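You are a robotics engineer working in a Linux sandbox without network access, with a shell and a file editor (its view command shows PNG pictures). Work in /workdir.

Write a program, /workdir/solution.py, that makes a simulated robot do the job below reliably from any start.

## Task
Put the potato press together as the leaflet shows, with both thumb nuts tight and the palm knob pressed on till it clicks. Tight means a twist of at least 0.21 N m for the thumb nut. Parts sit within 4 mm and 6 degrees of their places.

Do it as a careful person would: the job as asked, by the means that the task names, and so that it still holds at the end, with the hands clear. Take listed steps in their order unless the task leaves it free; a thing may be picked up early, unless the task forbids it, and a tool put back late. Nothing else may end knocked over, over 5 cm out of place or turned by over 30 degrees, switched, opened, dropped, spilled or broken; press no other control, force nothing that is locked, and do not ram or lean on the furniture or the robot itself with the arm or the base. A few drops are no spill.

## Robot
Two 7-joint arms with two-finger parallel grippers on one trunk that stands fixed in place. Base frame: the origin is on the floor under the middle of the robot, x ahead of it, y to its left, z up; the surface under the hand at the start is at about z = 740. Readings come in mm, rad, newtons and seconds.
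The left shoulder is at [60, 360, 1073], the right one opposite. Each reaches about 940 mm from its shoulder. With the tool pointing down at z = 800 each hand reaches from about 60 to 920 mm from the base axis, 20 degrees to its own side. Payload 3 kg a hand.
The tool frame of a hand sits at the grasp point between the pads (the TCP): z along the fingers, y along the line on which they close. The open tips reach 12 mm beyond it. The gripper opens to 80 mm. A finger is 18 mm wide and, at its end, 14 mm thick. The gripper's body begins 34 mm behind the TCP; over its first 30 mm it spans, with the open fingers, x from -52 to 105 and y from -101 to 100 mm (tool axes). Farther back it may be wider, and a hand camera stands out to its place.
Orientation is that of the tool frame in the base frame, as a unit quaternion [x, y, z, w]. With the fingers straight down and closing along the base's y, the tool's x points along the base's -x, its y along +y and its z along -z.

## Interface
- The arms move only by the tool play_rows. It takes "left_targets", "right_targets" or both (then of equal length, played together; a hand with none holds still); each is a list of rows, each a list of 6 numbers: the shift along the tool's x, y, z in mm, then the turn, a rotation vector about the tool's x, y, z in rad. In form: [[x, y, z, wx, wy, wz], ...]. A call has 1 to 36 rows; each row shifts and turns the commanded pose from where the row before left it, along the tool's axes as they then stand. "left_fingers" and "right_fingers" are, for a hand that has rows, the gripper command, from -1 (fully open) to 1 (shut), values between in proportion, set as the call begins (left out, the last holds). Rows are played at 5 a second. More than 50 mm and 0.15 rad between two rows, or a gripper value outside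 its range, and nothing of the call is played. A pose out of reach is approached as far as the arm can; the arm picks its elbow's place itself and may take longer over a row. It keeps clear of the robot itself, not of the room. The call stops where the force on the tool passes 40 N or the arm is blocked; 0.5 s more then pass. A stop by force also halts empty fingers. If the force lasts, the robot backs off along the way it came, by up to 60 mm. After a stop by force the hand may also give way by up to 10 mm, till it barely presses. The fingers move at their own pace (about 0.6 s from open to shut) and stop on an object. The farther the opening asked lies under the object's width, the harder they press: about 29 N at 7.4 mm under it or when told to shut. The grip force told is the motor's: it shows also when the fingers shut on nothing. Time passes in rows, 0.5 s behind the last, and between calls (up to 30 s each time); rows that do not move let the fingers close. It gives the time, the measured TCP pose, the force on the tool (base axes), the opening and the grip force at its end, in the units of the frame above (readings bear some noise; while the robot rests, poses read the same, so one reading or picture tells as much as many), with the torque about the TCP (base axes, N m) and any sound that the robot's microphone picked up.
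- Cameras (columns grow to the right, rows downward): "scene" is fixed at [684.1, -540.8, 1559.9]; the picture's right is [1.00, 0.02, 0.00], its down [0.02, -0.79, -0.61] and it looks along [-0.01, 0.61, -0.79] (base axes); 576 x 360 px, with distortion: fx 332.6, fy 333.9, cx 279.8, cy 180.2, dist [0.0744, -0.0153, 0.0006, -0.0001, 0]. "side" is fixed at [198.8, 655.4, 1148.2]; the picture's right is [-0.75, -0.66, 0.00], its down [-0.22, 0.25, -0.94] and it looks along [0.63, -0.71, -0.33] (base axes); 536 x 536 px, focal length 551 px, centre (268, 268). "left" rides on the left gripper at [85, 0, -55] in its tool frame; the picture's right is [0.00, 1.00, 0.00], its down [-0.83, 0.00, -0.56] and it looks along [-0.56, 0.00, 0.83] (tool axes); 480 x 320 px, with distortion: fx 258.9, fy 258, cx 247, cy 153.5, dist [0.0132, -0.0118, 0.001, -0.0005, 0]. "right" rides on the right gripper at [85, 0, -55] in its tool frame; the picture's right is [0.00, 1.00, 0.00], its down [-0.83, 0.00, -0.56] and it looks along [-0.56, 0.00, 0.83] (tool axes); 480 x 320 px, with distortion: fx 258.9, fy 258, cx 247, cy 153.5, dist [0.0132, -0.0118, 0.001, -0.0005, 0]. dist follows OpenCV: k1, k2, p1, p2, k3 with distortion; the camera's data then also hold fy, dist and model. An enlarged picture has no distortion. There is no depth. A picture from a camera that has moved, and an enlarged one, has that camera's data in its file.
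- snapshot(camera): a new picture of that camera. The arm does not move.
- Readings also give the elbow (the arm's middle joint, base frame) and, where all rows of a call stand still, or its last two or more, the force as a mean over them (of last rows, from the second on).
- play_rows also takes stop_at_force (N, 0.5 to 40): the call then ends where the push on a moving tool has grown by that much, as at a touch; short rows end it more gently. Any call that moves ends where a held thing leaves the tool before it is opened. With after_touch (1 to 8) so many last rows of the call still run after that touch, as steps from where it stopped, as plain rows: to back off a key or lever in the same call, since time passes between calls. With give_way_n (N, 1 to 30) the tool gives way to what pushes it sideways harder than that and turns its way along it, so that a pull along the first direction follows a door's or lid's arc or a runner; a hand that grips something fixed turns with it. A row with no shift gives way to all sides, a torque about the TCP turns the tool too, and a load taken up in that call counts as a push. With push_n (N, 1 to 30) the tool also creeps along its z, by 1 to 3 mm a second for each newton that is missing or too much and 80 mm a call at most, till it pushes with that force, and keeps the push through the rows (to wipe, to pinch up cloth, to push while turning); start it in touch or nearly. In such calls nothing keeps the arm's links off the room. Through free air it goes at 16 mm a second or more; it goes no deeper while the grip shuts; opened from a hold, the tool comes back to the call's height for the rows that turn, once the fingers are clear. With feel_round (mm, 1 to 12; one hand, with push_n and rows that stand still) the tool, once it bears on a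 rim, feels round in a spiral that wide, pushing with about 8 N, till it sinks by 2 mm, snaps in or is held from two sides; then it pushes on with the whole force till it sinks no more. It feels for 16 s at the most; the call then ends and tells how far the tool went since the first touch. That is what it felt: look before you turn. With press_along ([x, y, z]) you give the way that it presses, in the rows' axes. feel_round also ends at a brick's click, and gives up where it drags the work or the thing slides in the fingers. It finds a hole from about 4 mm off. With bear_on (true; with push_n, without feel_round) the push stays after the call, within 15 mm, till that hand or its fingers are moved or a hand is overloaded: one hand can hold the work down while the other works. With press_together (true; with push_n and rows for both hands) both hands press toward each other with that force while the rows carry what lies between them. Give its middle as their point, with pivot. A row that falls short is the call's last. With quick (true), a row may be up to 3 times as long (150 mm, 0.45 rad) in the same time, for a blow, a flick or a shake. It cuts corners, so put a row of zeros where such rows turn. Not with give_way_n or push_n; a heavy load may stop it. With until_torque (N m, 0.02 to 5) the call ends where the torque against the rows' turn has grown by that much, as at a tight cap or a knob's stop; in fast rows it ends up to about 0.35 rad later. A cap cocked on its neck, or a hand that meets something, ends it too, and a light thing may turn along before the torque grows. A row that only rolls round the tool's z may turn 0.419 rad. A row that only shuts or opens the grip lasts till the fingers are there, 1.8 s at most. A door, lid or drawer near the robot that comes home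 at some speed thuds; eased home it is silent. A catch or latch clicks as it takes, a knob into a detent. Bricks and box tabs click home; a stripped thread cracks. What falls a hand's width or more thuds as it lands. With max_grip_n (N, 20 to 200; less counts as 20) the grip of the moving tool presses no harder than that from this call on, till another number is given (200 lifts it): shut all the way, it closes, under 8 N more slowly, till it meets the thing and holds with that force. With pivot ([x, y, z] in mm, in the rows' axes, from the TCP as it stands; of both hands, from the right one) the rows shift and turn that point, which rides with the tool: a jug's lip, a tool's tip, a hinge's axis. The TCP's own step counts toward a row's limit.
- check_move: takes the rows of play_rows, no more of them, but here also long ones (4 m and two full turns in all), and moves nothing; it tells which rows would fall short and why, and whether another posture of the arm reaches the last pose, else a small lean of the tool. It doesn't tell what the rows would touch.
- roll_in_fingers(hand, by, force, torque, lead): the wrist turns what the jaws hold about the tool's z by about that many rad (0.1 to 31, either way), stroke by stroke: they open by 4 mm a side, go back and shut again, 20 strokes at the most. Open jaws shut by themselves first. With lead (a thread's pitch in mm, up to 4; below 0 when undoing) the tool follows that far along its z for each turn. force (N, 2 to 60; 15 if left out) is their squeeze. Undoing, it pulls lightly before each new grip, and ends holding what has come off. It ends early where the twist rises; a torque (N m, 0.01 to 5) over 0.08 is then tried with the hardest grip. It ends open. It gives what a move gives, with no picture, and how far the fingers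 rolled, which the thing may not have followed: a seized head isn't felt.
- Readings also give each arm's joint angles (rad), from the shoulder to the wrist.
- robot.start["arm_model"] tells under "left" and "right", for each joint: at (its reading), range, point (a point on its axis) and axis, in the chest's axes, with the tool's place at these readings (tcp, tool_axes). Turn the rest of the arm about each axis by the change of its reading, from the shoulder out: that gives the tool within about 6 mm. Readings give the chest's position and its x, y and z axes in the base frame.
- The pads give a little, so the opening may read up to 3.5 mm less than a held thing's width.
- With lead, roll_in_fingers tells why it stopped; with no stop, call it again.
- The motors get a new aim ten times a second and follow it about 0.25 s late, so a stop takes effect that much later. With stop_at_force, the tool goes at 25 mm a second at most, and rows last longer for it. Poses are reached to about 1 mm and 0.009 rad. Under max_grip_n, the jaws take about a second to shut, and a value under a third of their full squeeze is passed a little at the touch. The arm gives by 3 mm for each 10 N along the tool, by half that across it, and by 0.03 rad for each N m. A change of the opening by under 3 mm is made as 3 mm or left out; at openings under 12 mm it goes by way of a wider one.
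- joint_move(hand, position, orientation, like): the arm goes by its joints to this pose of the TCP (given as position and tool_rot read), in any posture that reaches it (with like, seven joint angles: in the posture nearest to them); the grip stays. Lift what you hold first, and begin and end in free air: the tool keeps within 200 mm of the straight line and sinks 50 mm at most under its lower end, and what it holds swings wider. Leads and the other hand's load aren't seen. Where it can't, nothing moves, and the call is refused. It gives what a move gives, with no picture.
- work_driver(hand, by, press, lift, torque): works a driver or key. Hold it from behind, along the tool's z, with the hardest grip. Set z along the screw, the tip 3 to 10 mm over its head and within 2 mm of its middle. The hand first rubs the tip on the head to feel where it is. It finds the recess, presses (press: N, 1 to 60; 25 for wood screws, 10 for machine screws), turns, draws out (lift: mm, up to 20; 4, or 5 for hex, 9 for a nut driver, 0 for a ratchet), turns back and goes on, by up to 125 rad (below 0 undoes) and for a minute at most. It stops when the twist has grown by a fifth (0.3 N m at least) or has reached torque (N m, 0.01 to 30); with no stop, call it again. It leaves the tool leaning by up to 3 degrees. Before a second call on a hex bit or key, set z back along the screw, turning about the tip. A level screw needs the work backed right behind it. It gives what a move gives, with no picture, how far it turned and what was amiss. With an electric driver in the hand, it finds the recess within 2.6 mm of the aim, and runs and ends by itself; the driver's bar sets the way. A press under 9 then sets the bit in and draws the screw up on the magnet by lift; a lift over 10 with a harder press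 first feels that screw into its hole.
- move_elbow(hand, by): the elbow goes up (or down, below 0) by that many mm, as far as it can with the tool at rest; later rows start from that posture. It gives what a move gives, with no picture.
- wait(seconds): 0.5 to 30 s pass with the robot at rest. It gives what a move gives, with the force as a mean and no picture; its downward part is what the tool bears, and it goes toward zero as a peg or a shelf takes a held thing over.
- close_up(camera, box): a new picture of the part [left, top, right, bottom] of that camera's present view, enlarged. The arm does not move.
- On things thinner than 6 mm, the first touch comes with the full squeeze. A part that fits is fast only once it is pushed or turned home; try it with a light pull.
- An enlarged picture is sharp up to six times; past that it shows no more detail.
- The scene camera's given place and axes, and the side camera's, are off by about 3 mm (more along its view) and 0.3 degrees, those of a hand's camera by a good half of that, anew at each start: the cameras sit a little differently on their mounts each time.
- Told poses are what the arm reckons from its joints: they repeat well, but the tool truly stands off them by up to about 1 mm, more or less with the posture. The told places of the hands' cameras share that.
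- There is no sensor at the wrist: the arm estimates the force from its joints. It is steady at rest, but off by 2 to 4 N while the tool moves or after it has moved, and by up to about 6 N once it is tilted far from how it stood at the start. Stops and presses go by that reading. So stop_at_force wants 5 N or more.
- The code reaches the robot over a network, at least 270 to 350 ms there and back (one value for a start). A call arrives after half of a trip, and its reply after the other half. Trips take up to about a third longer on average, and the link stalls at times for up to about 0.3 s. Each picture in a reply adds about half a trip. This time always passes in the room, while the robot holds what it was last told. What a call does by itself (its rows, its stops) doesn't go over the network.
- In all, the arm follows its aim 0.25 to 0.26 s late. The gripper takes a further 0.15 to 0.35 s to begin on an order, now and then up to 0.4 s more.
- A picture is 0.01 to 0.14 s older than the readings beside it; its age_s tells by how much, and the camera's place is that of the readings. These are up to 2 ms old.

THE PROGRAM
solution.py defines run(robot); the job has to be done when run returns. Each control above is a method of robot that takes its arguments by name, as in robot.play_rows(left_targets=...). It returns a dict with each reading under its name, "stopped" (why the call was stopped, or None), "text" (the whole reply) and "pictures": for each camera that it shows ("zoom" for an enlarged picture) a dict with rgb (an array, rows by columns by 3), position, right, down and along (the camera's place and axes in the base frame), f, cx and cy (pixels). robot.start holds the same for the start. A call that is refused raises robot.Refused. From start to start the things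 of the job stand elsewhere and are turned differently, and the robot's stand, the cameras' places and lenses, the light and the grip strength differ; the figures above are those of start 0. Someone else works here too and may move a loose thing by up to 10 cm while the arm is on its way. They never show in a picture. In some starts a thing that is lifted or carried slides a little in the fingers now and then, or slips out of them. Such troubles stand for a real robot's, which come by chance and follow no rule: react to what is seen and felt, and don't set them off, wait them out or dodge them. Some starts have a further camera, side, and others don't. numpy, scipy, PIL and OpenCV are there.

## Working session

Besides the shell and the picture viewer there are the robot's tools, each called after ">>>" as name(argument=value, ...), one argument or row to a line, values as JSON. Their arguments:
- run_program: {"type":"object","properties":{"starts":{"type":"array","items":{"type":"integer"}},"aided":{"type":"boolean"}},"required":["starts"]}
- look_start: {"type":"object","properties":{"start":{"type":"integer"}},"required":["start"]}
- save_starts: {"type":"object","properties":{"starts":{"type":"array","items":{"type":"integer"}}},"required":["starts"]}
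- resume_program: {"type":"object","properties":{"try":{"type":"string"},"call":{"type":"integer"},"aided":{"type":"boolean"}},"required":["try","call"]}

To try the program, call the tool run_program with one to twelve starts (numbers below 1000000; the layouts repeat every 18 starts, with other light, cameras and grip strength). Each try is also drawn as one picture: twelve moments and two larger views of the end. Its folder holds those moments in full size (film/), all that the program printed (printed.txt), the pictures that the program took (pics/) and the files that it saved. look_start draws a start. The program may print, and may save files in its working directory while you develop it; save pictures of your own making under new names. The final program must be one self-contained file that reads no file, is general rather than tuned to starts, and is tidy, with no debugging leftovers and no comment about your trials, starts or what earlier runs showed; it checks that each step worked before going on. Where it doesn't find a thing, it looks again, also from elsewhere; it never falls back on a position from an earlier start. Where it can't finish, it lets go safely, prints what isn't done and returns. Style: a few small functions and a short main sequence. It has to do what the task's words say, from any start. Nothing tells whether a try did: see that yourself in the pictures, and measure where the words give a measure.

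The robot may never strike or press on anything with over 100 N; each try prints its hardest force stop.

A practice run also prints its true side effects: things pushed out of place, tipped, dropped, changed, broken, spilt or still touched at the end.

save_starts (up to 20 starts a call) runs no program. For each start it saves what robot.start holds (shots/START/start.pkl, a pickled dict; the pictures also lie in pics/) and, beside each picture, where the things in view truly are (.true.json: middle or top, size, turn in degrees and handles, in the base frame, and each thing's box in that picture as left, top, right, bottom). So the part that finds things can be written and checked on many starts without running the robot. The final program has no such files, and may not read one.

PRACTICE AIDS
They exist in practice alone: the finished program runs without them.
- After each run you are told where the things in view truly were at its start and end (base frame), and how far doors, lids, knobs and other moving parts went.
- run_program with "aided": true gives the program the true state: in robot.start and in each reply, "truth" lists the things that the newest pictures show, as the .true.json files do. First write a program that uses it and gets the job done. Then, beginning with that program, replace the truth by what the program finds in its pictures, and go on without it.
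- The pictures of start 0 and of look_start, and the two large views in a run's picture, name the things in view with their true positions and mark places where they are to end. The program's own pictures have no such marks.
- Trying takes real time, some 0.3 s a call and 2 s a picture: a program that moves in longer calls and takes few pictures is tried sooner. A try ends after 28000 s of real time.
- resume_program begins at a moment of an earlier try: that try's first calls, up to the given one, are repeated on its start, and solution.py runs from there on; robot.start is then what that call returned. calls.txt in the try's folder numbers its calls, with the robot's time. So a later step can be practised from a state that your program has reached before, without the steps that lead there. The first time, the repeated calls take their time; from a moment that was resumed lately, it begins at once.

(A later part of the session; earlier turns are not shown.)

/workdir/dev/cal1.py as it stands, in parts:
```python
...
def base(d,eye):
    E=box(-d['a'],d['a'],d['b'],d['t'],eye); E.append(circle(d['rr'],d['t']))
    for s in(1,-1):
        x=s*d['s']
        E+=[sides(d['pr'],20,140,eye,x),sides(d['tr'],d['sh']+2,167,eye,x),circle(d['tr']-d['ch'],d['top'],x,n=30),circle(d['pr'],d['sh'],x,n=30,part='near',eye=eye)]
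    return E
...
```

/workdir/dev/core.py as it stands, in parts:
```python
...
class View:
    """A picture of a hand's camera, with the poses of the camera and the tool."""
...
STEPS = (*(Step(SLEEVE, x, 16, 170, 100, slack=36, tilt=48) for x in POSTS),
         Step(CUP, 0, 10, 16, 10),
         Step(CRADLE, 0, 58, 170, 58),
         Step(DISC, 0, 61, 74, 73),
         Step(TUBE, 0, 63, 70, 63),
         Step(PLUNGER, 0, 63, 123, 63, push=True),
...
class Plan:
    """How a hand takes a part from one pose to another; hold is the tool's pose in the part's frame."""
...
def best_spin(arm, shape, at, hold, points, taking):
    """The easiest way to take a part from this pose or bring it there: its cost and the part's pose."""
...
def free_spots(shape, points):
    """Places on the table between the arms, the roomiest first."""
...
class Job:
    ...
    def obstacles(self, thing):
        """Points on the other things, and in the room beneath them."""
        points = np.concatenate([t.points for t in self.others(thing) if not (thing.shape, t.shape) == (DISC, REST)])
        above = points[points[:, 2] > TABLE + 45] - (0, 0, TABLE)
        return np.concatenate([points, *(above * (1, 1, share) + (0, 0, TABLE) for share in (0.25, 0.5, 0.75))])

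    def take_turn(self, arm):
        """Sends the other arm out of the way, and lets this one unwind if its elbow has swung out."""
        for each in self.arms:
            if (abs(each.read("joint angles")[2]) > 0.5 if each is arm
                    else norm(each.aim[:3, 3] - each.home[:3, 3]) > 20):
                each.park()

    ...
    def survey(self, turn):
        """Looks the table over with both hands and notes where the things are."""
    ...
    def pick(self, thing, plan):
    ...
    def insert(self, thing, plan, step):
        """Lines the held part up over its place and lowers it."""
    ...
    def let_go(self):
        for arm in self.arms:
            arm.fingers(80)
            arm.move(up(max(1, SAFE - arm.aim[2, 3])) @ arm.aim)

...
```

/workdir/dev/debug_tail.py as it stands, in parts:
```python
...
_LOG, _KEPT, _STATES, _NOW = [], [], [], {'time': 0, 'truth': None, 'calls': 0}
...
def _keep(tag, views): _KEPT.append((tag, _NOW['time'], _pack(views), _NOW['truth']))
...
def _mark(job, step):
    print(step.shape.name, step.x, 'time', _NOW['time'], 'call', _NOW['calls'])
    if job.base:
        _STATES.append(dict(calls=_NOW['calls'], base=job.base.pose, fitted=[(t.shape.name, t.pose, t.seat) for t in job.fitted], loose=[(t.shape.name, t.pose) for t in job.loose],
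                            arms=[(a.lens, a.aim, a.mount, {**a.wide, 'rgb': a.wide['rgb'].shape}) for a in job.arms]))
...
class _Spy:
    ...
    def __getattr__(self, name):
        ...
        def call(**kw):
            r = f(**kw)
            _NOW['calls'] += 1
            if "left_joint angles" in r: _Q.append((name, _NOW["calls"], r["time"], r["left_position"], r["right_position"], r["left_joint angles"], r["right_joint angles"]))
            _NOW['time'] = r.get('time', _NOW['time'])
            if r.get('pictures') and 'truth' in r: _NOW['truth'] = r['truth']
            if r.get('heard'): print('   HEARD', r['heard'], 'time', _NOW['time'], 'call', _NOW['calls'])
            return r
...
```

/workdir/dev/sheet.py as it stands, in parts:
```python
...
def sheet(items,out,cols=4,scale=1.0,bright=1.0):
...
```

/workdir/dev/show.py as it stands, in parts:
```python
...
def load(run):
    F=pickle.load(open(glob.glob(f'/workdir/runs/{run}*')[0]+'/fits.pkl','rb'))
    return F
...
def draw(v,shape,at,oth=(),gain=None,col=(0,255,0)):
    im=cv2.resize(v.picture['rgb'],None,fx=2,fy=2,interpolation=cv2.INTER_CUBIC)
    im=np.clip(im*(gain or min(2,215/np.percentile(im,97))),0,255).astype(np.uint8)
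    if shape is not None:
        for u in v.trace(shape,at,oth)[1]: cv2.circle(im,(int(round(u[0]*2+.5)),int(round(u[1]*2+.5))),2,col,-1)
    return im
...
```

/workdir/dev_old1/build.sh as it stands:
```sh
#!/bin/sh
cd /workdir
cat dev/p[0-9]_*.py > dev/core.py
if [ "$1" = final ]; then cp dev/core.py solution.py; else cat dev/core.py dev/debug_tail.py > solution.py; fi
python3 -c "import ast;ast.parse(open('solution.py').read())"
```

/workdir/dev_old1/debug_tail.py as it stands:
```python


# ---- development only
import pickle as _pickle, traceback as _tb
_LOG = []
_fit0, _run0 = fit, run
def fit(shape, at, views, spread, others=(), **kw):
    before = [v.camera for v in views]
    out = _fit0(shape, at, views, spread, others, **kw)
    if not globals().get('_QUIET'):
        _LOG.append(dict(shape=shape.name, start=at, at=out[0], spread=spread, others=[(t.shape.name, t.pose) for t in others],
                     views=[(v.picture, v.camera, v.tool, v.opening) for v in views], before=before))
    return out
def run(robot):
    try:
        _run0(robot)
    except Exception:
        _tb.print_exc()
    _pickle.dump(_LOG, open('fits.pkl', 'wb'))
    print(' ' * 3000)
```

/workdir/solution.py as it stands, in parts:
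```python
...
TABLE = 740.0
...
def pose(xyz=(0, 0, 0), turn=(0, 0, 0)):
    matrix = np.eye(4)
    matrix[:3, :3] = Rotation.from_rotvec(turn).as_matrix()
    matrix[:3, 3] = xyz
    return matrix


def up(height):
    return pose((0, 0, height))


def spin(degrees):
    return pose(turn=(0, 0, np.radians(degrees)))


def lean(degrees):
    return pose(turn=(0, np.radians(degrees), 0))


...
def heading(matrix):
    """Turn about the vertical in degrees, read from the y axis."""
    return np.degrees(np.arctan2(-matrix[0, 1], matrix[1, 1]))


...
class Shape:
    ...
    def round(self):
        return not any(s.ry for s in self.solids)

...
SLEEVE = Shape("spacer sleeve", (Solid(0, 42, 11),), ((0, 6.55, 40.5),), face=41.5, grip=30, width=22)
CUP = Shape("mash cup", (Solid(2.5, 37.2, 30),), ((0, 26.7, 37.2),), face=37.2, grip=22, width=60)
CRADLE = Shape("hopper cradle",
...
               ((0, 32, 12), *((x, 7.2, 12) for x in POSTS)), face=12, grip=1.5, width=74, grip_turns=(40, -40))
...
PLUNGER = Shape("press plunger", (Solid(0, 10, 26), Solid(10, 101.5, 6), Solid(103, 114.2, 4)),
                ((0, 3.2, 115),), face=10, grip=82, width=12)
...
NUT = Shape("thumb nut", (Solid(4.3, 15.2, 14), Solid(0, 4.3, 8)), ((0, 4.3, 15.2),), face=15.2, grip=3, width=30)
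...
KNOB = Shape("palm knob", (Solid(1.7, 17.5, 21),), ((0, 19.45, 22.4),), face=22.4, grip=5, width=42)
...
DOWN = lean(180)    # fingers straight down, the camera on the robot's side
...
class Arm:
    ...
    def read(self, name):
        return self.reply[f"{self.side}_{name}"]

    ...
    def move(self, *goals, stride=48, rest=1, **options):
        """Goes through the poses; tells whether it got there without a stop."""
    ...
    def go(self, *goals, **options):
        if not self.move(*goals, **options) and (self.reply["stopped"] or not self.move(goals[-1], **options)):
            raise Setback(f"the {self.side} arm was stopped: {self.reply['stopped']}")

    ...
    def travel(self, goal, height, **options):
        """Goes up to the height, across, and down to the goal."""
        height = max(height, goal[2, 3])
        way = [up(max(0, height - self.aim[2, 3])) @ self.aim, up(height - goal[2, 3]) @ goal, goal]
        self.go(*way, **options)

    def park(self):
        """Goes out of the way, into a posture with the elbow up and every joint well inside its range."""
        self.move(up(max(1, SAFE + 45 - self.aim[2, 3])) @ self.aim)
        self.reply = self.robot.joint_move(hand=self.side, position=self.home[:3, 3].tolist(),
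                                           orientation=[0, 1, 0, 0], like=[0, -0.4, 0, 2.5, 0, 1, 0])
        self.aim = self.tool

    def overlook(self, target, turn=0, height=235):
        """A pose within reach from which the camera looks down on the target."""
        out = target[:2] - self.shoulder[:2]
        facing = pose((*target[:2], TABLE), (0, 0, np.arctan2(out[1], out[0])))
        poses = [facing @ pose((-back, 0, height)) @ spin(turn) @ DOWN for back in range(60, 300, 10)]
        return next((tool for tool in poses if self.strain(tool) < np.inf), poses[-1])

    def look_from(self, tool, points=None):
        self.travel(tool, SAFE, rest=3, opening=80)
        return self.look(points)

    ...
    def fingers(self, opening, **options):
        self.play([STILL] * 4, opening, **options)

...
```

```bash
cd /workdir; cat > /tmp/probe.py <<'E'

def _run0(robot):
    job = Job(robot); job.survey(0)
    rng = np.random.default_rng(int(job.base.pose[1,3]*100) % 1000)
    global holds
    holds0 = holds
    nuts = 0
    for shape in (PLUNGER, TUBE, CUP, SLEEVE, NUT, KNOB, NUT, CRADLE):
        try:
            things = [t for t in job.loose if t.shape is shape and not hasattr(t, 'done')]
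            thing = things[0]; thing.done = True
            nuts += shape is NUT
            flip = shape in (KNOB, CRADLE) or (shape is NUT and nuts == 1) or (shape is CUP and rng.random() < 0.5)
            pts = job.obstacles(thing)
            best = (np.inf,)
            for arm in job.arms:
                for tilt in (45, 36, 24, 12, 0):
                    hold = up(shape.grip + 8.5 + min(tilt/7, 6.5)) @ spin(shape.grip_turns[0]) @ lean(180 + tilt) @ up(-3.5)
                    c, at = best_spin(arm, shape, thing.pose, hold, pts, True)
                    c += (45 - tilt) * (1 if flip else 0.1)
                    if c < best[0]: best = (c, arm, hold, at, tilt)
            if best[0] == np.inf: print('skip', shape.name); continue
            _, arm, hold, at, tilt = best
            plan = Plan(0, arm, hold, at)
            job.pick(thing, plan)
            spots = [s for s in free_spots(CUP if shape is not CRADLE else CRADLE, pts) if s[0,3] > 570]
            spot = spots[0] if spots else thing.pose
            t = min(95, 135 - tilt) if flip else 85 - tilt
            z = max(45, 110*np.sin(np.radians(t)) - 46*np.cos(np.radians(t)) + 70)
            goal = pose((spot[0,3], spot[1,3], TABLE + z)) @ spin(-arm.sign * rng.uniform(10, 50)) @ lean(180 - t)
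            arm.travel(up(TABLE + 330 - goal[2,3]) @ pose(goal[:3,3]) @ spin(heading(goal)) @ DOWN, TABLE + 300)
            arm.go(up(TABLE + 330 - goal[2,3]) @ goal)
            arm.move(goal, stop_at_force=10)
            arm.fingers(80)
            arm.move(up(TABLE + 330 - arm.aim[2,3]) @ arm.aim)
            print(shape.name, 'flip', flip, tilt, t, np.round(arm.read('joint angles'), 1))
            thing.pose = spot
            arm.park()
        except Exception as e:
            print('ERR', shape.name, repr(e)); job.let_go()
    views = []
    for arm in job.arms:
        job.take_turn(arm)
        views += [arm.look_from(pose((x, y * arm.sign, TABLE + 270)) @ DOWN) for x, y in ((540, 360), (720, 360), (720, 120), (540, 120))]
    job.take_turn(None); robot.snapshot(camera='scene')
    _keep('tipped', views)
    truth = [t for t in _NOW['truth'] if t['tilt'] > 8 and 'rack' not in t['name'] and 'leaf' not in t['name'] and t['centre'][2] > 700 and t['centre'][1] < 400]
    print([(t['name'], t['centre'], t['tilt']) for t in truth])
    for t in truth:
        arm = job.arms[int(t['centre'][1] > 0)]; job.take_turn(arm)
        c = np.array(t['centre'])
        try:
            _keep(t['name'], [arm.look_from(arm.overlook(c, turn), np.array([c - 45, c + 45, c + (45, -45, 0), c + (-45, 45, 0)])) for turn in (-40, 40)])
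        except Setback as e: print(e)
    _mark(job, STEPS[0])
E
cat dev/p[1234]_*.py dev/debug_tail.py /tmp/probe.py > solution.py
```

```text
(no output)
```

>>> run_program(
  starts=[38,43,46,47],
  aided=true,
)

```text
start 38: the program ran to its end; ended at 411 s after 154 calls; force stops 0; side effects: press cup was dropped, not set down; press cradle was dropped, not set down; press nut1 was dropped, not set down; press nut0 was dropped, not set down; press hopper was dropped, not set down; picture: runs/017_start38/film.png
truly, at the start (base frame, mm): press base middle [764.0, -66.0, 825.0], turned -93.0 degrees; mash cup middle [704.0, 145.0, 759.0], turned -137.0 degrees; spacer sleeve middle [555.0, 169.0, 761.0], turned 85.0 degrees; spacer sleeve middle [590.0, 337.0, 761.0], turned -8.0 degrees; hopper cradle middle [643.0, -5.0, 746.0], turned -84.0 degrees; ricing disc middle [636.0, 274.0, 761.0], turned -89.0 degrees; hopper tube middle [775.0, 275.0, 770.0], turned -105.0 degrees; press plunger middle [865.0, 259.0, 797.0], turned -65.0 degrees; bridge bar middle [555.0, -97.0, 746.0], turned -92.0 degrees; buffer ring middle [633.0, -225.0, 744.0], turned 39.0 degrees; thumb nut middle [620.0, -318.0, 747.0], turned -5.0 degrees; thumb nut middle [702.0, -214.0, 747.0], turned -65.0 degrees; palm knob middle [733.0, -304.0, 752.0], turned 96.0 degrees; disc rest middle [636.0, 274.0, 750.0], turned -89.0 degrees; rack rod middle [695.0, 413.0, 762.0], turned 0.0 degrees; rack rod middle [695.0, 446.0, 762.0], turned 0.0 degrees
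truly, at the end (base frame, mm):

start 43: the program ran to its end; ended at 403 s after 142 calls; force stops 0; side effects: none; picture: runs/017_start43/film.png
truly, at the start (base frame, mm): press base middle [757.0, 72.0, 825.0], turned -86.0 degrees; mash cup middle [730.0, 267.0, 759.0], turned -76.0 degrees; spacer sleeve middle [592.0, -54.0, 761.0], turned 8.0 degrees; spacer sleeve middle [545.0, 304.0, 761.0], turned 13.0 degrees; hopper cradle middle [637.0, 80.0, 746.0], turned -90.0 degrees; ricing disc middle [689.0, 398.0, 761.0], turned -92.0 degrees; hopper tube middle [847.0, 361.0, 770.0], turned 13.0 degrees; press plunger middle [597.0, 393.0, 797.0], turned 32.0 degrees; bridge bar middle [551.0, 88.0, 746.0], turned -99.0 degrees; buffer ring middle [772.0, -246.0, 744.0], turned -101.0 degrees; thumb nut middle [695.0, -193.0, 747.0], turned 117.0 degrees; thumb nut middle [693.0, -104.0, 747.0], turned -9.0 degrees; palm knob middle [547.0, -229.0, 752.0], turned -31.0 degrees; disc rest middle [689.0, 398.0, 750.0], turned -92.0 degrees; rack rod middle [695.0, 513.0, 762.0], turned 0.0 degrees; rack rod middle [695.0, 546.0, 762.0], turned 0.0 degrees
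truly, at the end (base frame, mm): press base middle [756.0, 72.0, 825.0], turned -86.0 degrees; mash cup middle [606.0, -120.0, 759.0], turned -180.0 degrees; spacer sleeve middle [554.0, -31.0, 761.0], turned 4.0 degrees; spacer sleeve middle [510.0, 344.0, 751.0], turned 45.0 degrees; hopper cradle middle [637.0, 83.0, 746.0], turned -91.0 degrees; ricing disc middle [689.0, 398.0, 761.0], turned -92.0 degrees; hopper tube middle [543.0, 291.0, 770.0], turned -115.0 degrees; press plunger middle [569.0, -46.0, 756.0], turned 172.0 degrees; bridge bar middle [551.0, 88.0, 746.0], turned -99.0 degrees; buffer ring middle [772.0, -246.0, 744.0], turned -101.0 degrees; thumb nut middle [705.0, -205.0, 747.0], turned 122.0 degrees; thumb nut middle [693.0, -104.0, 747.0], turned -8.0 degrees; palm knob middle [638.0, -215.0, 752.0], turned -34.0 degrees; disc rest middle [689.0, 398.0, 750.0], turned -92.0 degrees; rack rod middle [695.0, 513.0, 762.0], turned 0.0 degrees; rack rod middle [695.0, 546.0, 762.0], turned 0.0 degrees

start 46: the program ran to its end; ended at 491 s after 162 calls; force stops 1, the hardest at 40 N; side effects: press plunger on the floor; picture: runs/017_start46/film.png
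truly, at the start (base frame, mm): press base middle [760.0, -7.0, 825.0], turned -95.0 degrees; mash cup middle [684.0, 145.0, 759.0], turned 6.0 degrees; spacer sleeve middle [660.0, -62.0, 761.0], turned -79.0 degrees; spacer sleeve middle [833.0, 308.0, 761.0], turned -176.0 degrees; hopper cradle middle [581.0, 9.0, 746.0], turned 98.0 degrees; ricing disc middle [697.0, 231.0, 761.0], turned -94.0 degrees; hopper tube middle [742.0, 337.0, 770.0], turned 138.0 degrees; press plunger middle [581.0, 167.0, 797.0], turned 54.0 degrees; bridge bar middle [573.0, -203.0, 746.0], turned -175.0 degrees; buffer ring middle [641.0, -138.0, 744.0], turned 64.0 degrees; thumb nut middle [571.0, -295.0, 747.0], turned -97.0 degrees; thumb nut middle [910.0, -315.0, 747.0], turned -102.0 degrees; palm knob middle [733.0, -272.0, 752.0], turned 176.0 degrees; disc rest middle [697.0, 231.0, 750.0], turned -94.0 degrees; rack rod middle [695.0, 413.0, 762.0], turned 0.0 degrees; rack rod middle [695.0, 446.0, 762.0], turned 0.0 degrees
truly, at the end (base frame, mm): press base middle [760.0, -7.0, 825.0], turned -95.0 degrees; mash cup middle [630.0, 164.0, 759.0], turned -155.0 degrees; spacer sleeve middle [653.0, -75.0, 761.0], turned 20.0 degrees; spacer sleeve middle [833.0, 308.0, 761.0], turned -176.0 degrees; hopper cradle middle [581.0, 9.0, 746.0], turned 98.0 degrees; ricing disc middle [697.0, 231.0, 761.0], turned -94.0 degrees; hopper tube middle [630.0, 95.0, 770.0], turned -65.0 degrees; press plunger middle [85.0, -580.0, 16.0], turned 109.0 degrees; bridge bar middle [573.0, -203.0, 746.0], turned -175.0 degrees; buffer ring middle [641.0, -138.0, 744.0], turned 64.0 degrees; thumb nut middle [631.0, 54.0, 754.0], turned -44.0 degrees; thumb nut middle [910.0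, -315.0, 747.0], turned -102.0 degrees; palm knob middle [630.0, -53.0, 761.0], turned 129.0 degrees; press leaflet middle [935.0, -16.0, 873.0], turned -90.0 degrees; rack rod middle [695.0, 413.0, 762.0], turned 0.0 degrees; rack rod middle [695.0, 446.0, 762.0], turned 0.0 degrees

start 47: the program ran to its end; ended at 512 s after 176 calls; force stops 0; side effects: press plunger on the floor; picture: runs/017_start47/film.png
truly, at the start (base frame, mm): press base middle [751.0, 29.0, 825.0], turned -93.0 degrees; mash cup middle [693.0, 205.0, 759.0], turned 57.0 degrees; spacer sleeve middle [569.0, 259.0, 761.0], turned -127.0 degrees; spacer sleeve middle [605.0, 119.0, 761.0], turned 171.0 degrees; hopper cradle middle [629.0, -14.0, 746.0], turned 92.0 degrees; ricing disc middle [571.0, 188.0, 761.0], turned -77.0 degrees; hopper tube middle [766.0, 320.0, 770.0], turned 5.0 degrees; press plunger middle [593.0, 348.0, 797.0], turned 156.0 degrees; bridge bar middle [551.0, 30.0, 746.0], turned -90.0 degrees; buffer ring middle [769.0, -280.0, 744.0], turned 22.0 degrees; thumb nut middle [699.0, -154.0, 747.0], turned 163.0 degrees; thumb nut middle [530.0, -99.0, 747.0], turned -157.0 degrees; palm knob middle [633.0, -233.0, 752.0], turned -26.0 degrees; disc rest middle [571.0, 188.0, 750.0], turned -77.0 degrees; rack rod middle [695.0, 463.0, 762.0], turned 0.0 degrees; rack rod middle [695.0, 496.0, 762.0], turned 0.0 degrees
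truly, at the end (base frame, mm): press base middle [751.0, 29.0, 825.0], turned -93.0 degrees; mash cup middle [706.0, 236.0, 770.0], turned -127.0 degrees; spacer sleeve middle [569.0, 259.0, 761.0], turned -127.0 degrees; spacer sleeve middle [607.0, 118.0, 761.0], turned -179.0 degrees; hopper cradle middle [579.0, 119.0, 777.0], turned 111.0 degrees; ricing disc middle [571.0, 194.0, 761.0], turned -77.0 degrees; hopper tube middle [625.0, 157.0, 770.0], turned 27.0 degrees; press plunger middle [404.0, 44.0, 57.0], turned 129.0 degrees; bridge bar middle [551.0, 30.0, 746.0], turned -90.0 degrees; buffer ring middle [769.0, -280.0, 744.0], turned 22.0 degrees; thumb nut middle [685.0, -168.0, 747.0], turned 6.0 degrees; thumb nut middle [493.0, -115.0, 747.0], turned 26.0 degrees; palm knob middle [571.0, -320.0, 752.0], turned -55.0 degrees; rack rod middle [695.0, 463.0, 762.0], turned 0.0 degrees; rack rod middle [695.0, 496.0, 762.0], turned 0.0 degrees; disc rest middle [571.0, 188.0, 750.0], turned -77.0 degrees
```

```bash
cd /workdir; for s in 38 43 46 47; do grep -a "^\[(" runs/017_start$s/printed.txt | cut -c1-600; done; grep -a "ERR\|skip" runs/017*/printed.txt | cut -c1-200; python3 - <<'E'
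import sys; sys.path.insert(0,'/workdir/dev')
from show import *
out=[]
for s in (38,43,46,47):
    for tag,t,vs,truth in pickle.load(open(f'/workdir/runs/017_start{s}/kept.pkl','rb')):
        if tag not in('survey','tipped'):
            out.append((f'{s} {tag}',draw(View(*vs[0]),None,None)))
print(len(out))
sheet(out,'/workdir/pics/a.png',5,0.8)
E
```

```text
[('spacer sleeve', [510.0, 344.0, 751.0], 90), ('hopper tube', [543.0, 291.0, 770.0], 180), ('press plunger', [569.0, -46.0, 756.0], 102)]
[('mash cup', [630.0, 164.0, 759.0], 180), ('hopper tube', [630.0, 95.0, 770.0], 180), ('thumb nut', [631.0, 54.0, 754.0], 90), ('palm knob', [630.0, -53.0, 761.0], 90)]
[('mash cup', [706.0, 236.0, 770.0], 90), ('hopper cradle', [579.0, 119.0, 777.0], 90), ('hopper tube', [625.0, 157.0, 770.0], 180), ('thumb nut', [685.0, -168.0, 747.0], 180), ('thumb nut', [493.0, -115.0, 747.0], 180)]
runs/017_start38/printed.txt:ERR press plunger Setback('the left arm was stopped: None')
runs/017_start38/printed.txt:ERR spacer sleeve Setback('the right arm was stopped: None')
runs/017_start38/printed.txt:ERR thumb nut Setback('the right arm was stopped: None')
runs/017_start38/printed.txt:ERR palm knob Setback('the right arm was stopped: stopped in row 22 (right hand): the arm was blocked; the commanded pose is now the measured one')
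runs/017_start38/printed.txt:ERR thumb nut Setback('the right arm was stopped: None')
runs/017_start38/printed.txt:ERR hopper cradle Setback('the left arm was stopped: None')
runs/017_start43/printed.txt:ERR spacer sleeve Setback('the spacer sleeve is not where it was')
runs/017_start43/printed.txt:ERR thumb nut Setback('the right arm was stopped: stopped in row 11 (right hand): the arm was blocked; the commanded pose is now the measured one')
runs/017_start43/printed.txt:ERR palm knob Setback('the palm knob is not where it was')
runs/017_start43/printed.txt:ERR thumb nut Setback('the thumb nut is not where it was')
runs/017_start43/printed.txt:ERR hopper cradle Setback('the right arm was stopped: None')
runs/017_start46/printed.txt:ERR palm knob Setback('the right arm was stopped: None')
runs/017_start46/printed.txt:skip thumb nut
runs/017_start46/printed.txt:ERR hopper cradle Setback('the right arm was stopped: stopped in row 8 (right hand): the force on the tool passed its limit at 40 N (the readings are from after the stop);
runs/017_start47/printed.txt:ERR spacer sleeve Setback('the fingers met something over the spacer sleeve')
runs/017_start47/printed.txt:ERR thumb nut Setback('the right arm was stopped: stopped in row 7 (right hand): the held thing left the tool; the commanded pose is now the measured one')
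runs/017_start47/printed.txt:ERR palm knob Setback('the palm knob is not where it was')
runs/017_start47/printed.txt:ERR hopper cradle Setback('the right arm was stopped: None')
12
```

View /workdir/pics/a.png

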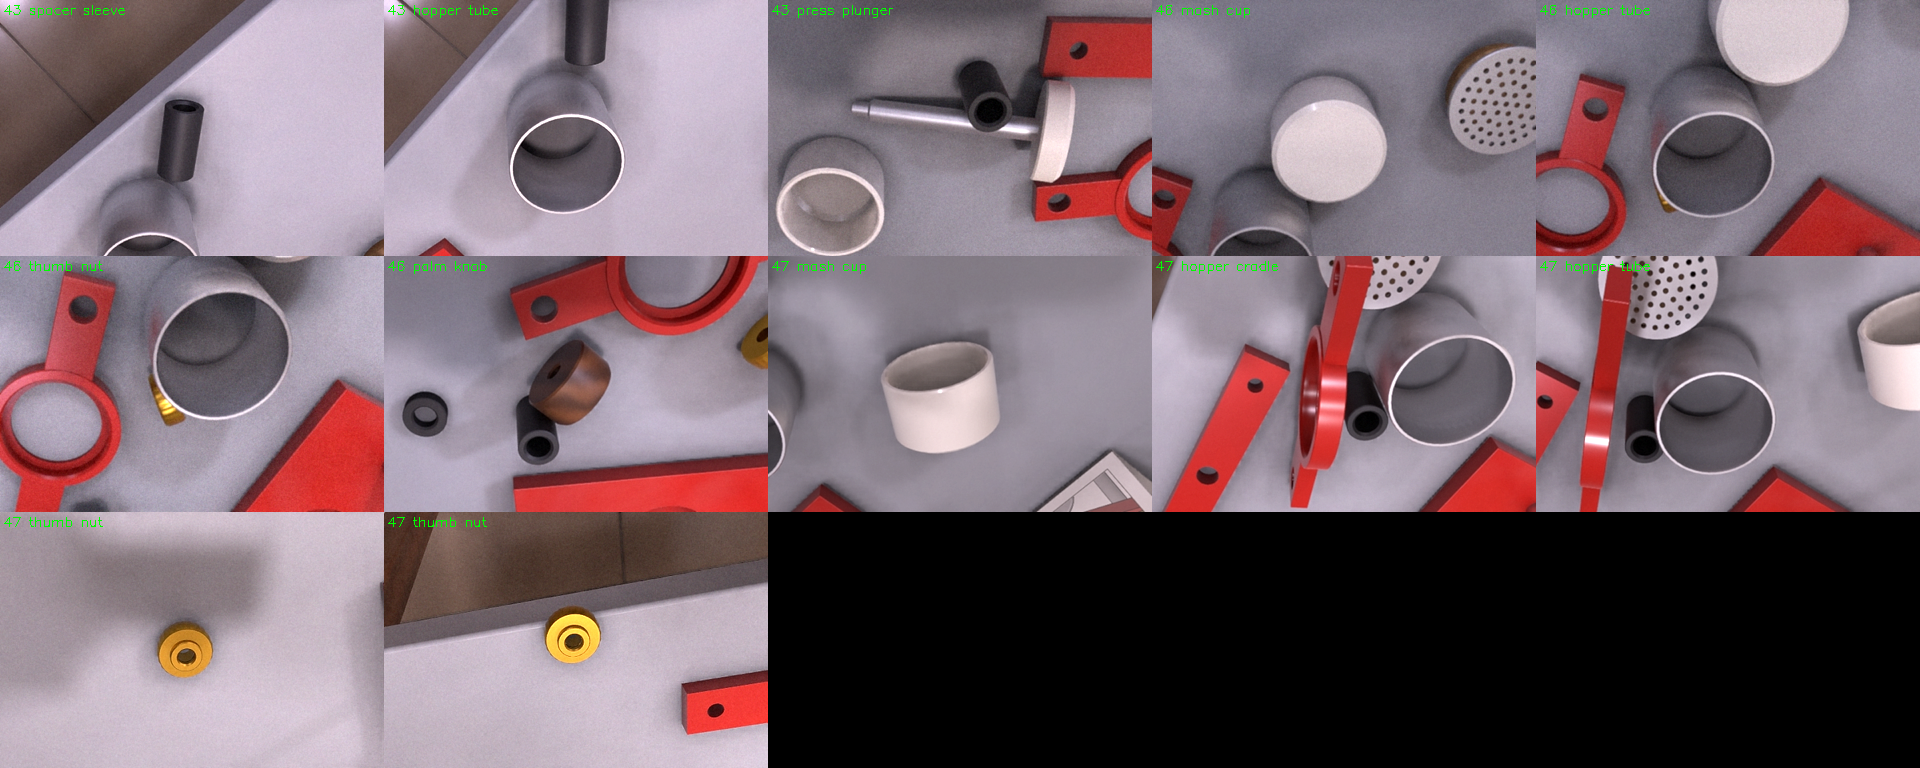

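```bash
cd /workdir && ls -la . dev && cat dev/build.sh && wc -l dev/p*.py && cat dev/p1_shapes.py
```

```text
.:
total 88
drwxr-xr-x  9 agent agent  4096 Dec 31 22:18 .
drwxr-xr-x 22 root  root   4096 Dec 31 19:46 ..
drwxr-xr-x  2 agent agent  4096 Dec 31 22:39 dev
drwxr-xr-x  2 agent agent  4096 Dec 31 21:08 dev_old1
drwxr-xr-x  2 agent agent  4096 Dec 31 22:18 dev_old2
drwxr-xr-x  2 agent agent  4096 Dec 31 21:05 pics
drwxr-xr-x 52 agent agent  4096 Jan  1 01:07 runs
drwxr-xr-x 20 agent agent  4096 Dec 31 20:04 shots
-rw-r--r--  1 agent agent 51618 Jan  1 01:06 solution.py
drwxr-xr-x  3 agent agent  4096 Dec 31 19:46 start0

dev:
total 252
drwxr-xr-x 2 agent agent  4096 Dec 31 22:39 .
drwxr-xr-x 9 agent agent  4096 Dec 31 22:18 ..
-rwxr-xr-x 1 agent agent   638 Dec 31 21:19 build.sh
-rw-r--r-- 1 agent agent  1225 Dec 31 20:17 cal0.py
-rw-r--r-- 1 agent agent  3755 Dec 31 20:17 cal1.py
-rw-r--r-- 1 agent agent 42743 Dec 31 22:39 core.py
-rw-r--r-- 1 agent agent  3730 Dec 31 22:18 debug_tail.py
-rw-r--r-- 1 agent agent   944 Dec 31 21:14 det.py
-rw-r--r-- 1 agent agent  3193 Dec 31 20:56 dims.py
-rw-r--r-- 1 agent agent   510 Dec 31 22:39 ed.py
-rw-r--r-- 1 agent agent  2040 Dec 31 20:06 exp_base.py
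-rw-r--r-- 1 agent agent  1595 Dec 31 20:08 geo.py
-rwxr-xr-x 1 agent agent   159 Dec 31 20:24 last.sh
-rw-r--r-- 1 agent agent  2555 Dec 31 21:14 layout0.pkl
-rw-r--r-- 1 agent agent  2555 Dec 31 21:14 layout1.pkl
-rw-r--r-- 1 agent agent  2555 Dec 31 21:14 layout10.pkl
-rw-r--r-- 1 agent agent  2555 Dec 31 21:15 layout11.pkl
-rw-r--r-- 1 agent agent  2555 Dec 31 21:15 layout12.pkl
-rw-r--r-- 1 agent agent  2555 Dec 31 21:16 layout13.pkl
-rw-r--r-- 1 agent agent  2555 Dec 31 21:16 layout14.pkl
-rw-r--r-- 1 agent agent  2555 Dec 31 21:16 layout15.pkl
-rw-r--r-- 1 agent agent  2555 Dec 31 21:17 layout16.pkl
-rw-r--r-- 1 agent agent  2555 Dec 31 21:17 layout17.pkl
-rw-r--r-- 1 agent agent  2555 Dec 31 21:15 layout2.pkl
-rw-r--r-- 1 agent agent  2555 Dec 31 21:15 layout3.pkl
-rw-r--r-- 1 agent agent  2555 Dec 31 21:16 layout4.pkl
-rw-r--r-- 1 agent agent  2555 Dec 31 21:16 layout5.pkl
-rw-r--r-- 1 agent agent  2555 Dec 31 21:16 layout6.pkl
-rw-r--r-- 1 agent agent  2555 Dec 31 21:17 layout7.pkl
-rw-r--r-- 1 agent agent  2555 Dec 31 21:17 layout8.pkl
-rw-r--r-- 1 agent agent  2555 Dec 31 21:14 layout9.pkl
-rw-r--r-- 1 agent agent  9186 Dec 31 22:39 p1_shapes.py
-rw-r--r-- 1 agent agent 11478 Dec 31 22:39 p2_vision.py
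-rw-r--r-- 1 agent agent  7457 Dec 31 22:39 p3_arm.py
-rw-r--r-- 1 agent agent 16729 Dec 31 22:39 p4_job.py
-rw-r--r-- 1 agent agent  1719 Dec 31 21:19 plans.py
-rw-r--r-- 1 agent agent   876 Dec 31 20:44 probe1.py
-rw-r--r-- 1 agent agent  1037 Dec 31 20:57 probe2.py
-rw-r--r-- 1 agent agent   517 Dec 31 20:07 sheet.py
-rw-r--r-- 1 agent agent  1245 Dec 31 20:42 show.py
-rw-r--r-- 1 agent agent   501 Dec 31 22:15 st.py
-rw-r--r-- 1 agent agent   725 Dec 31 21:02 sv.py
-rw-r--r-- 1 agent agent  1035 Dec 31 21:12 tmp.py
-rw-r--r-- 1 agent agent  4089 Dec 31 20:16 v0.py
#!/bin/sh
# build.sh [final | resume RUNDIR STEPINDEX]
cd /workdir
cat dev/p[0-9]_*.py | grep -v '# dbg$' > dev/core.py
if [ "$1" = final ]; then cp dev/core.py solution.py; else cat dev/p[0-9]_*.py dev/debug_tail.py > solution.py; fi
if [ "$1" = resume ]; then python3 - "$2" "$3" <<'PY'
import sys,pickle,base64
S=pickle.load(open(f'/workdir/runs/{sys.argv[1]}/states.pkl','rb'))
s=next(s for s in S if len(s['fitted'])==int(sys.argv[2]))
open('/workdir/solution.py','a').write(f"\n_STATE = {base64.b64encode(pickle.dumps(s))!r}\n")
print('resume at call',s['calls'])
PY
fi
python3 -c "import ast;ast.parse(open('solution.py').read())"
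  227 dev/p1_shapes.py
  221 dev/p2_vision.py
  157 dev/p3_arm.py
  355 dev/p4_job.py
   30 dev/plans.py
   16 dev/probe1.py
   22 dev/probe2.py
 1028 total
"""Puts the potato press together. Lengths are in mm; a pose is a 4 x 4 matrix."""
from dataclasses import dataclass
from itertools import product

import cv2
import numpy as np
from numpy.linalg import inv, norm
from scipy.ndimage import maximum_filter
from scipy.spatial import cKDTree
from scipy.spatial.transform import Rotation

TABLE = 740.0


# ---------------------------------------------------------------- geometry

def pose(xyz=(0, 0, 0), turn=(0, 0, 0)):
    matrix = np.eye(4)
    matrix[:3, :3] = Rotation.from_rotvec(turn).as_matrix()
    matrix[:3, 3] = xyz
    return matrix


def up(height):
    return pose((0, 0, height))


def spin(degrees):
    return pose(turn=(0, 0, np.radians(degrees)))


def lean(degrees):
    return pose(turn=(0, np.radians(degrees), 0))


def apply(matrix, points):
    return np.asarray(points, float) @ matrix[..., :3, :3].swapaxes(-1, -2) + (
        matrix[:3, 3] if matrix.ndim == 2 else matrix[:, None, :3, 3])


def turn_of(matrix):
    return Rotation.from_matrix(matrix[:3, :3]).as_rotvec()


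def heading(matrix):
    """Turn about the vertical in degrees, read from the y axis."""
    return np.degrees(np.arctan2(-matrix[0, 1], matrix[1, 1]))


def slope(matrix):
    """Degrees between the z axis and straight up."""
    return np.degrees(np.arccos(np.clip(matrix[2, 2], -1, 1)))


# ---------------------------------------------------------------- the parts

@dataclass(frozen=True)
class Solid:
    """An upright cylinder of radius rx or, given ry, a block with these half widths."""
    z0: float
    z1: float
    rx: float
    ry: float = 0
    x: float = 0
    y: float = 0
    bore: float = 0


@dataclass(frozen=True)
class Shape:
    """A part with its foot at z = 0."""
    name: str
    solids: tuple
    rims: tuple = ()    # further circular edges, as (x, radius, z)
    face: float = 0     # the height of the level face by which it is found
    grip: float = 0     # how high above the foot the finger tips reach down to
    width: float = 0    # between the pads
    squeeze: float = 80     # how far under that width the jaws are told to go
    grip_turns: tuple = (0,)

    @property
    def round(self):
        return not any(s.ry for s in self.solids)

    @property
    def height(self):
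        return max(s.z1 for s in self.solids)

    @property
    def spins(self):
        """The turns about its axis that leave the part looking the same."""
        return [spin(angle) for angle in range(0, 360, 5 if self.round else 180)]


POSTS = (-70, 70)
BASE = Shape("press base",
             (Solid(0, 15.3, 95, 55), *(Solid(15.3, 144.5, 6, x=x) for x in POSTS),
              *(Solid(146, 169, 4, x=x) for x in POSTS)),
             ((0, 31, 15.3), *((x, 3, 170) for x in POSTS)), face=15.3)
SLEEVE = Shape("spacer sleeve", (Solid(0, 42, 11),), ((0, 6.55, 40.5),), face=41.5, grip=30, width=22)
CUP = Shape("mash cup", (Solid(2.5, 37.2, 30),), ((0, 26.7, 37.2),), face=37.2, grip=22, width=60)
CRADLE = Shape("hopper cradle",
               (Solid(0, 12, 37, bore=31), Solid(0, 12, 24.5, 12.4, -59.5), Solid(0, 12, 24.5, 12.4, 59.5)),
               ((0, 32, 12), *((x, 7.2, 12) for x in POSTS)), face=12, grip=1.5, width=74, grip_turns=(40, -40))
DISC = Shape("ricing disc", (Solid(0.4, 1.9, 29.6),), face=1.9, grip=-2.5, width=59)
TUBE = Shape("hopper tube", (Solid(0, 59.5, 29.9, bore=28),), ((0, 27.9, 60),), face=60, grip=42, width=60)
PLUNGER = Shape("press plunger", (Solid(0, 10, 26), Solid(10, 101.5, 6), Solid(103, 114.2, 4)),
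                ((0, 3.2, 115),), face=10, grip=82, width=12)
BRIDGE = Shape("bridge bar", (Solid(0, 12, 86, 14),), ((0, 7, 12), *((x, 4.5, 12) for x in POSTS)),
               face=12, grip=1.5, width=28)
NUT = Shape("thumb nut", (Solid(4.3, 15.2, 14), Solid(0, 4.3, 8)), ((0, 4.3, 15.2),), face=15.2, grip=3, width=30)
RING = Shape("buffer ring", (Solid(0.5, 8.5, 13),), ((0, 6.75, 7.6),), face=8.3, grip=1.5, width=26, squeeze=2.5)
KNOB = Shape("palm knob", (Solid(1.7, 17.5, 21),), ((0, 19.45, 22.4),), face=22.4, grip=5, width=42)
REST = Shape("disc rest", (Solid(0, 20, 25),), face=20)
LEAFLET = Shape("leaflet", (Solid(-1, 0, 210, 148, y=148),))


def rests(shape):
    """The ways in which a thing may stand on the table."""
    if shape is LEAFLET:
        return [pose((0, 0, 5), (np.radians(60), 0, 0))]
    return [up(REST.face), up(0)] if shape is DISC else [up(0)]


def circle(x, y, radius, z):
    angle = np.linspace(0, 2 * np.pi, int(24 + 1.5 * radius), endpoint=False)
    cos, sin = np.cos(angle), np.sin(angle)
    return np.c_[x + radius * cos, y + radius * sin, z + 0 * cos, -sin, cos, 0 * cos]


def line(a, b):
    a, b = np.array(a, float), np.array(b, float)
    count = int(np.clip(norm(b - a) / 3, 4, 40))
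    share = (np.arange(count)[:, None] + 0.5) / count
    return np.c_[a + share * (b - a), np.tile((b - a) / norm(b - a), (count, 1))]


def edges(solid, eye):
    """Rows of (point, tangent) along the edges that the solid can show to this eye."""
    s = solid
    if s.ry:
        corners = [(s.x + i * s.rx, s.y + j * s.ry) for i, j in ((1, 1), (-1, 1), (-1, -1), (1, -1))]
        return [line((*corners[i - 1], z), (*corners[i], z)) for i in range(4) for z in (s.z0, s.z1)]
    toward = np.arctan2(eye[1] - s.y, eye[0] - s.x)
    aside = np.arccos(s.rx / max(s.rx, np.hypot(eye[0] - s.x, eye[1] - s.y)))
    flanks = [(s.x + s.rx * np.cos(a), s.y + s.rx * np.sin(a)) for a in (toward - aside, toward + aside)]
    return ([circle(s.x, s.y, s.rx, z) for z in (s.z0, s.z1)]
            + [line((*p, s.z0), (*p, s.z1)) for p in flanks if s.z1 - s.z0 > 4 and aside > 0.3])


def hidden(points, eye, solids, grow=-0.25):
    """Which of the points have one of the solids between them and the eye."""
    ray = eye - points + 1e-9
    result = np.zeros(len(points), bool)
    for s in solids:
        start = points - (s.x, s.y, (s.z0 + s.z1) / 2)
        half = np.array([s.rx, s.ry or s.rx, (s.z1 - s.z0) / 2]) + grow
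        a, b = (-half - start) / ray, (half - start) / ray
        enter, leave = np.minimum(a, b).max(1), np.maximum(a, b).min(1)
        if not s.ry:
            length = (ray[:, :2] ** 2).sum(1)
            nearest = -(start[:, :2] * ray[:, :2]).sum(1) / length
            chord = nearest ** 2 - ((start[:, :2] ** 2).sum(1) - half[0] ** 2) / length
            chord = np.sqrt(np.maximum(chord, 0))
            enter, leave = np.maximum(enter, nearest - chord), np.minimum(leave, nearest + chord)
        enter, leave = np.maximum(enter, 0), np.minimum(leave, 1)
        widest = np.maximum(*(norm(start[:, :2] + share[:, None] * ray[:, :2], axis=1) for share in (enter, leave)))
        result |= (enter < leave) & (widest >= s.bore)
    return result


def outline(shape, eye):
    """Points and tangents of the edges that an eye sees, all in the part's own frame."""
    rows = np.concatenate([e for s in shape.solids for e in edges(s, eye)])
    rows = [rows[~hidden(rows[:, :3], eye, shape.solids)]]
    for x, radius, z in shape.rims:
        rim = circle(x, 0, radius, z)
        rows.append(rim[~hidden(rim[:, :3] + 3 * eye / norm(eye), eye, shape.solids)])
    rows = np.concatenate(rows)
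    return rows[:, :3], rows[:, 3:]


def skin(solids):
    """Points spread over the solids' surface."""
    points = []
    for s in solids:
        levels = np.linspace(s.z0, s.z1, int((s.z1 - s.z0) / 8) + 2)
        if s.ry:
            across = [np.linspace(c - r, c + r, int(r / 4) + 2) for c, r in ((s.x, s.rx), (s.y, s.ry))]
            points.append(np.array(list(product(*across, levels))))
        else:
            points += [circle(s.x, s.y, s.rx, z)[::2, :3] for z in levels]
    return np.concatenate(points)


def depth_in(solid, points):
    """How deep the points lie in the solid; below 0, how far they are from it."""
    s = solid
    local = np.abs(points - (s.x, s.y, (s.z0 + s.z1) / 2))
    across = local[:, :2] - (s.rx, s.ry) if s.ry else norm(local[:, :2], axis=1) - s.rx
    beyond = np.c_[across, local[:, 2] - (s.z1 - s.z0) / 2]
    return -norm(np.maximum(beyond, 0), axis=1) - np.minimum(beyond.max(1), 0)


def hand_solids(opening):
    """The gripper, its camera and the wrist, in the tool's frame; the fingers come first."""
    fingers = [Solid(z0, z1, half, thick / 2, y=side * (opening / 2 + gap + thick / 2))
               for side in (-1, 1)
               for z0, z1, half, gap, thick in ((-5, 12, 9, 0, 14), (-19, -5, 10, 6, 15), (-33, -19, 11, 13, 13))]
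    return (*fingers, Solid(-60, -33, 23, 104), Solid(-152, -60, 32, 104), Solid(-300, -107, 46, 46),
            Solid(-80, -44, 12, 16, -40), Solid(-84, -46, 19, 18, 91), Solid(-100, -68, 30, 8, 57))


@dataclass(eq=False)
class Thing:
    shape: Shape
    pose: np.ndarray
    seat: np.ndarray = None     # its place on the base, once it is fitted

    @property
    def points(self):
        return apply(self.pose, skin(self.shape.solids))

    def overlaps(self, other):
        """Whether some of the other's core lies within it."""
        core = apply(inv(self.pose), other.points + 0.2 * (other.points.mean(0) - other.points))
        return any((depth_in(s, core) > 0).any() for s in self.shape.solids)
```

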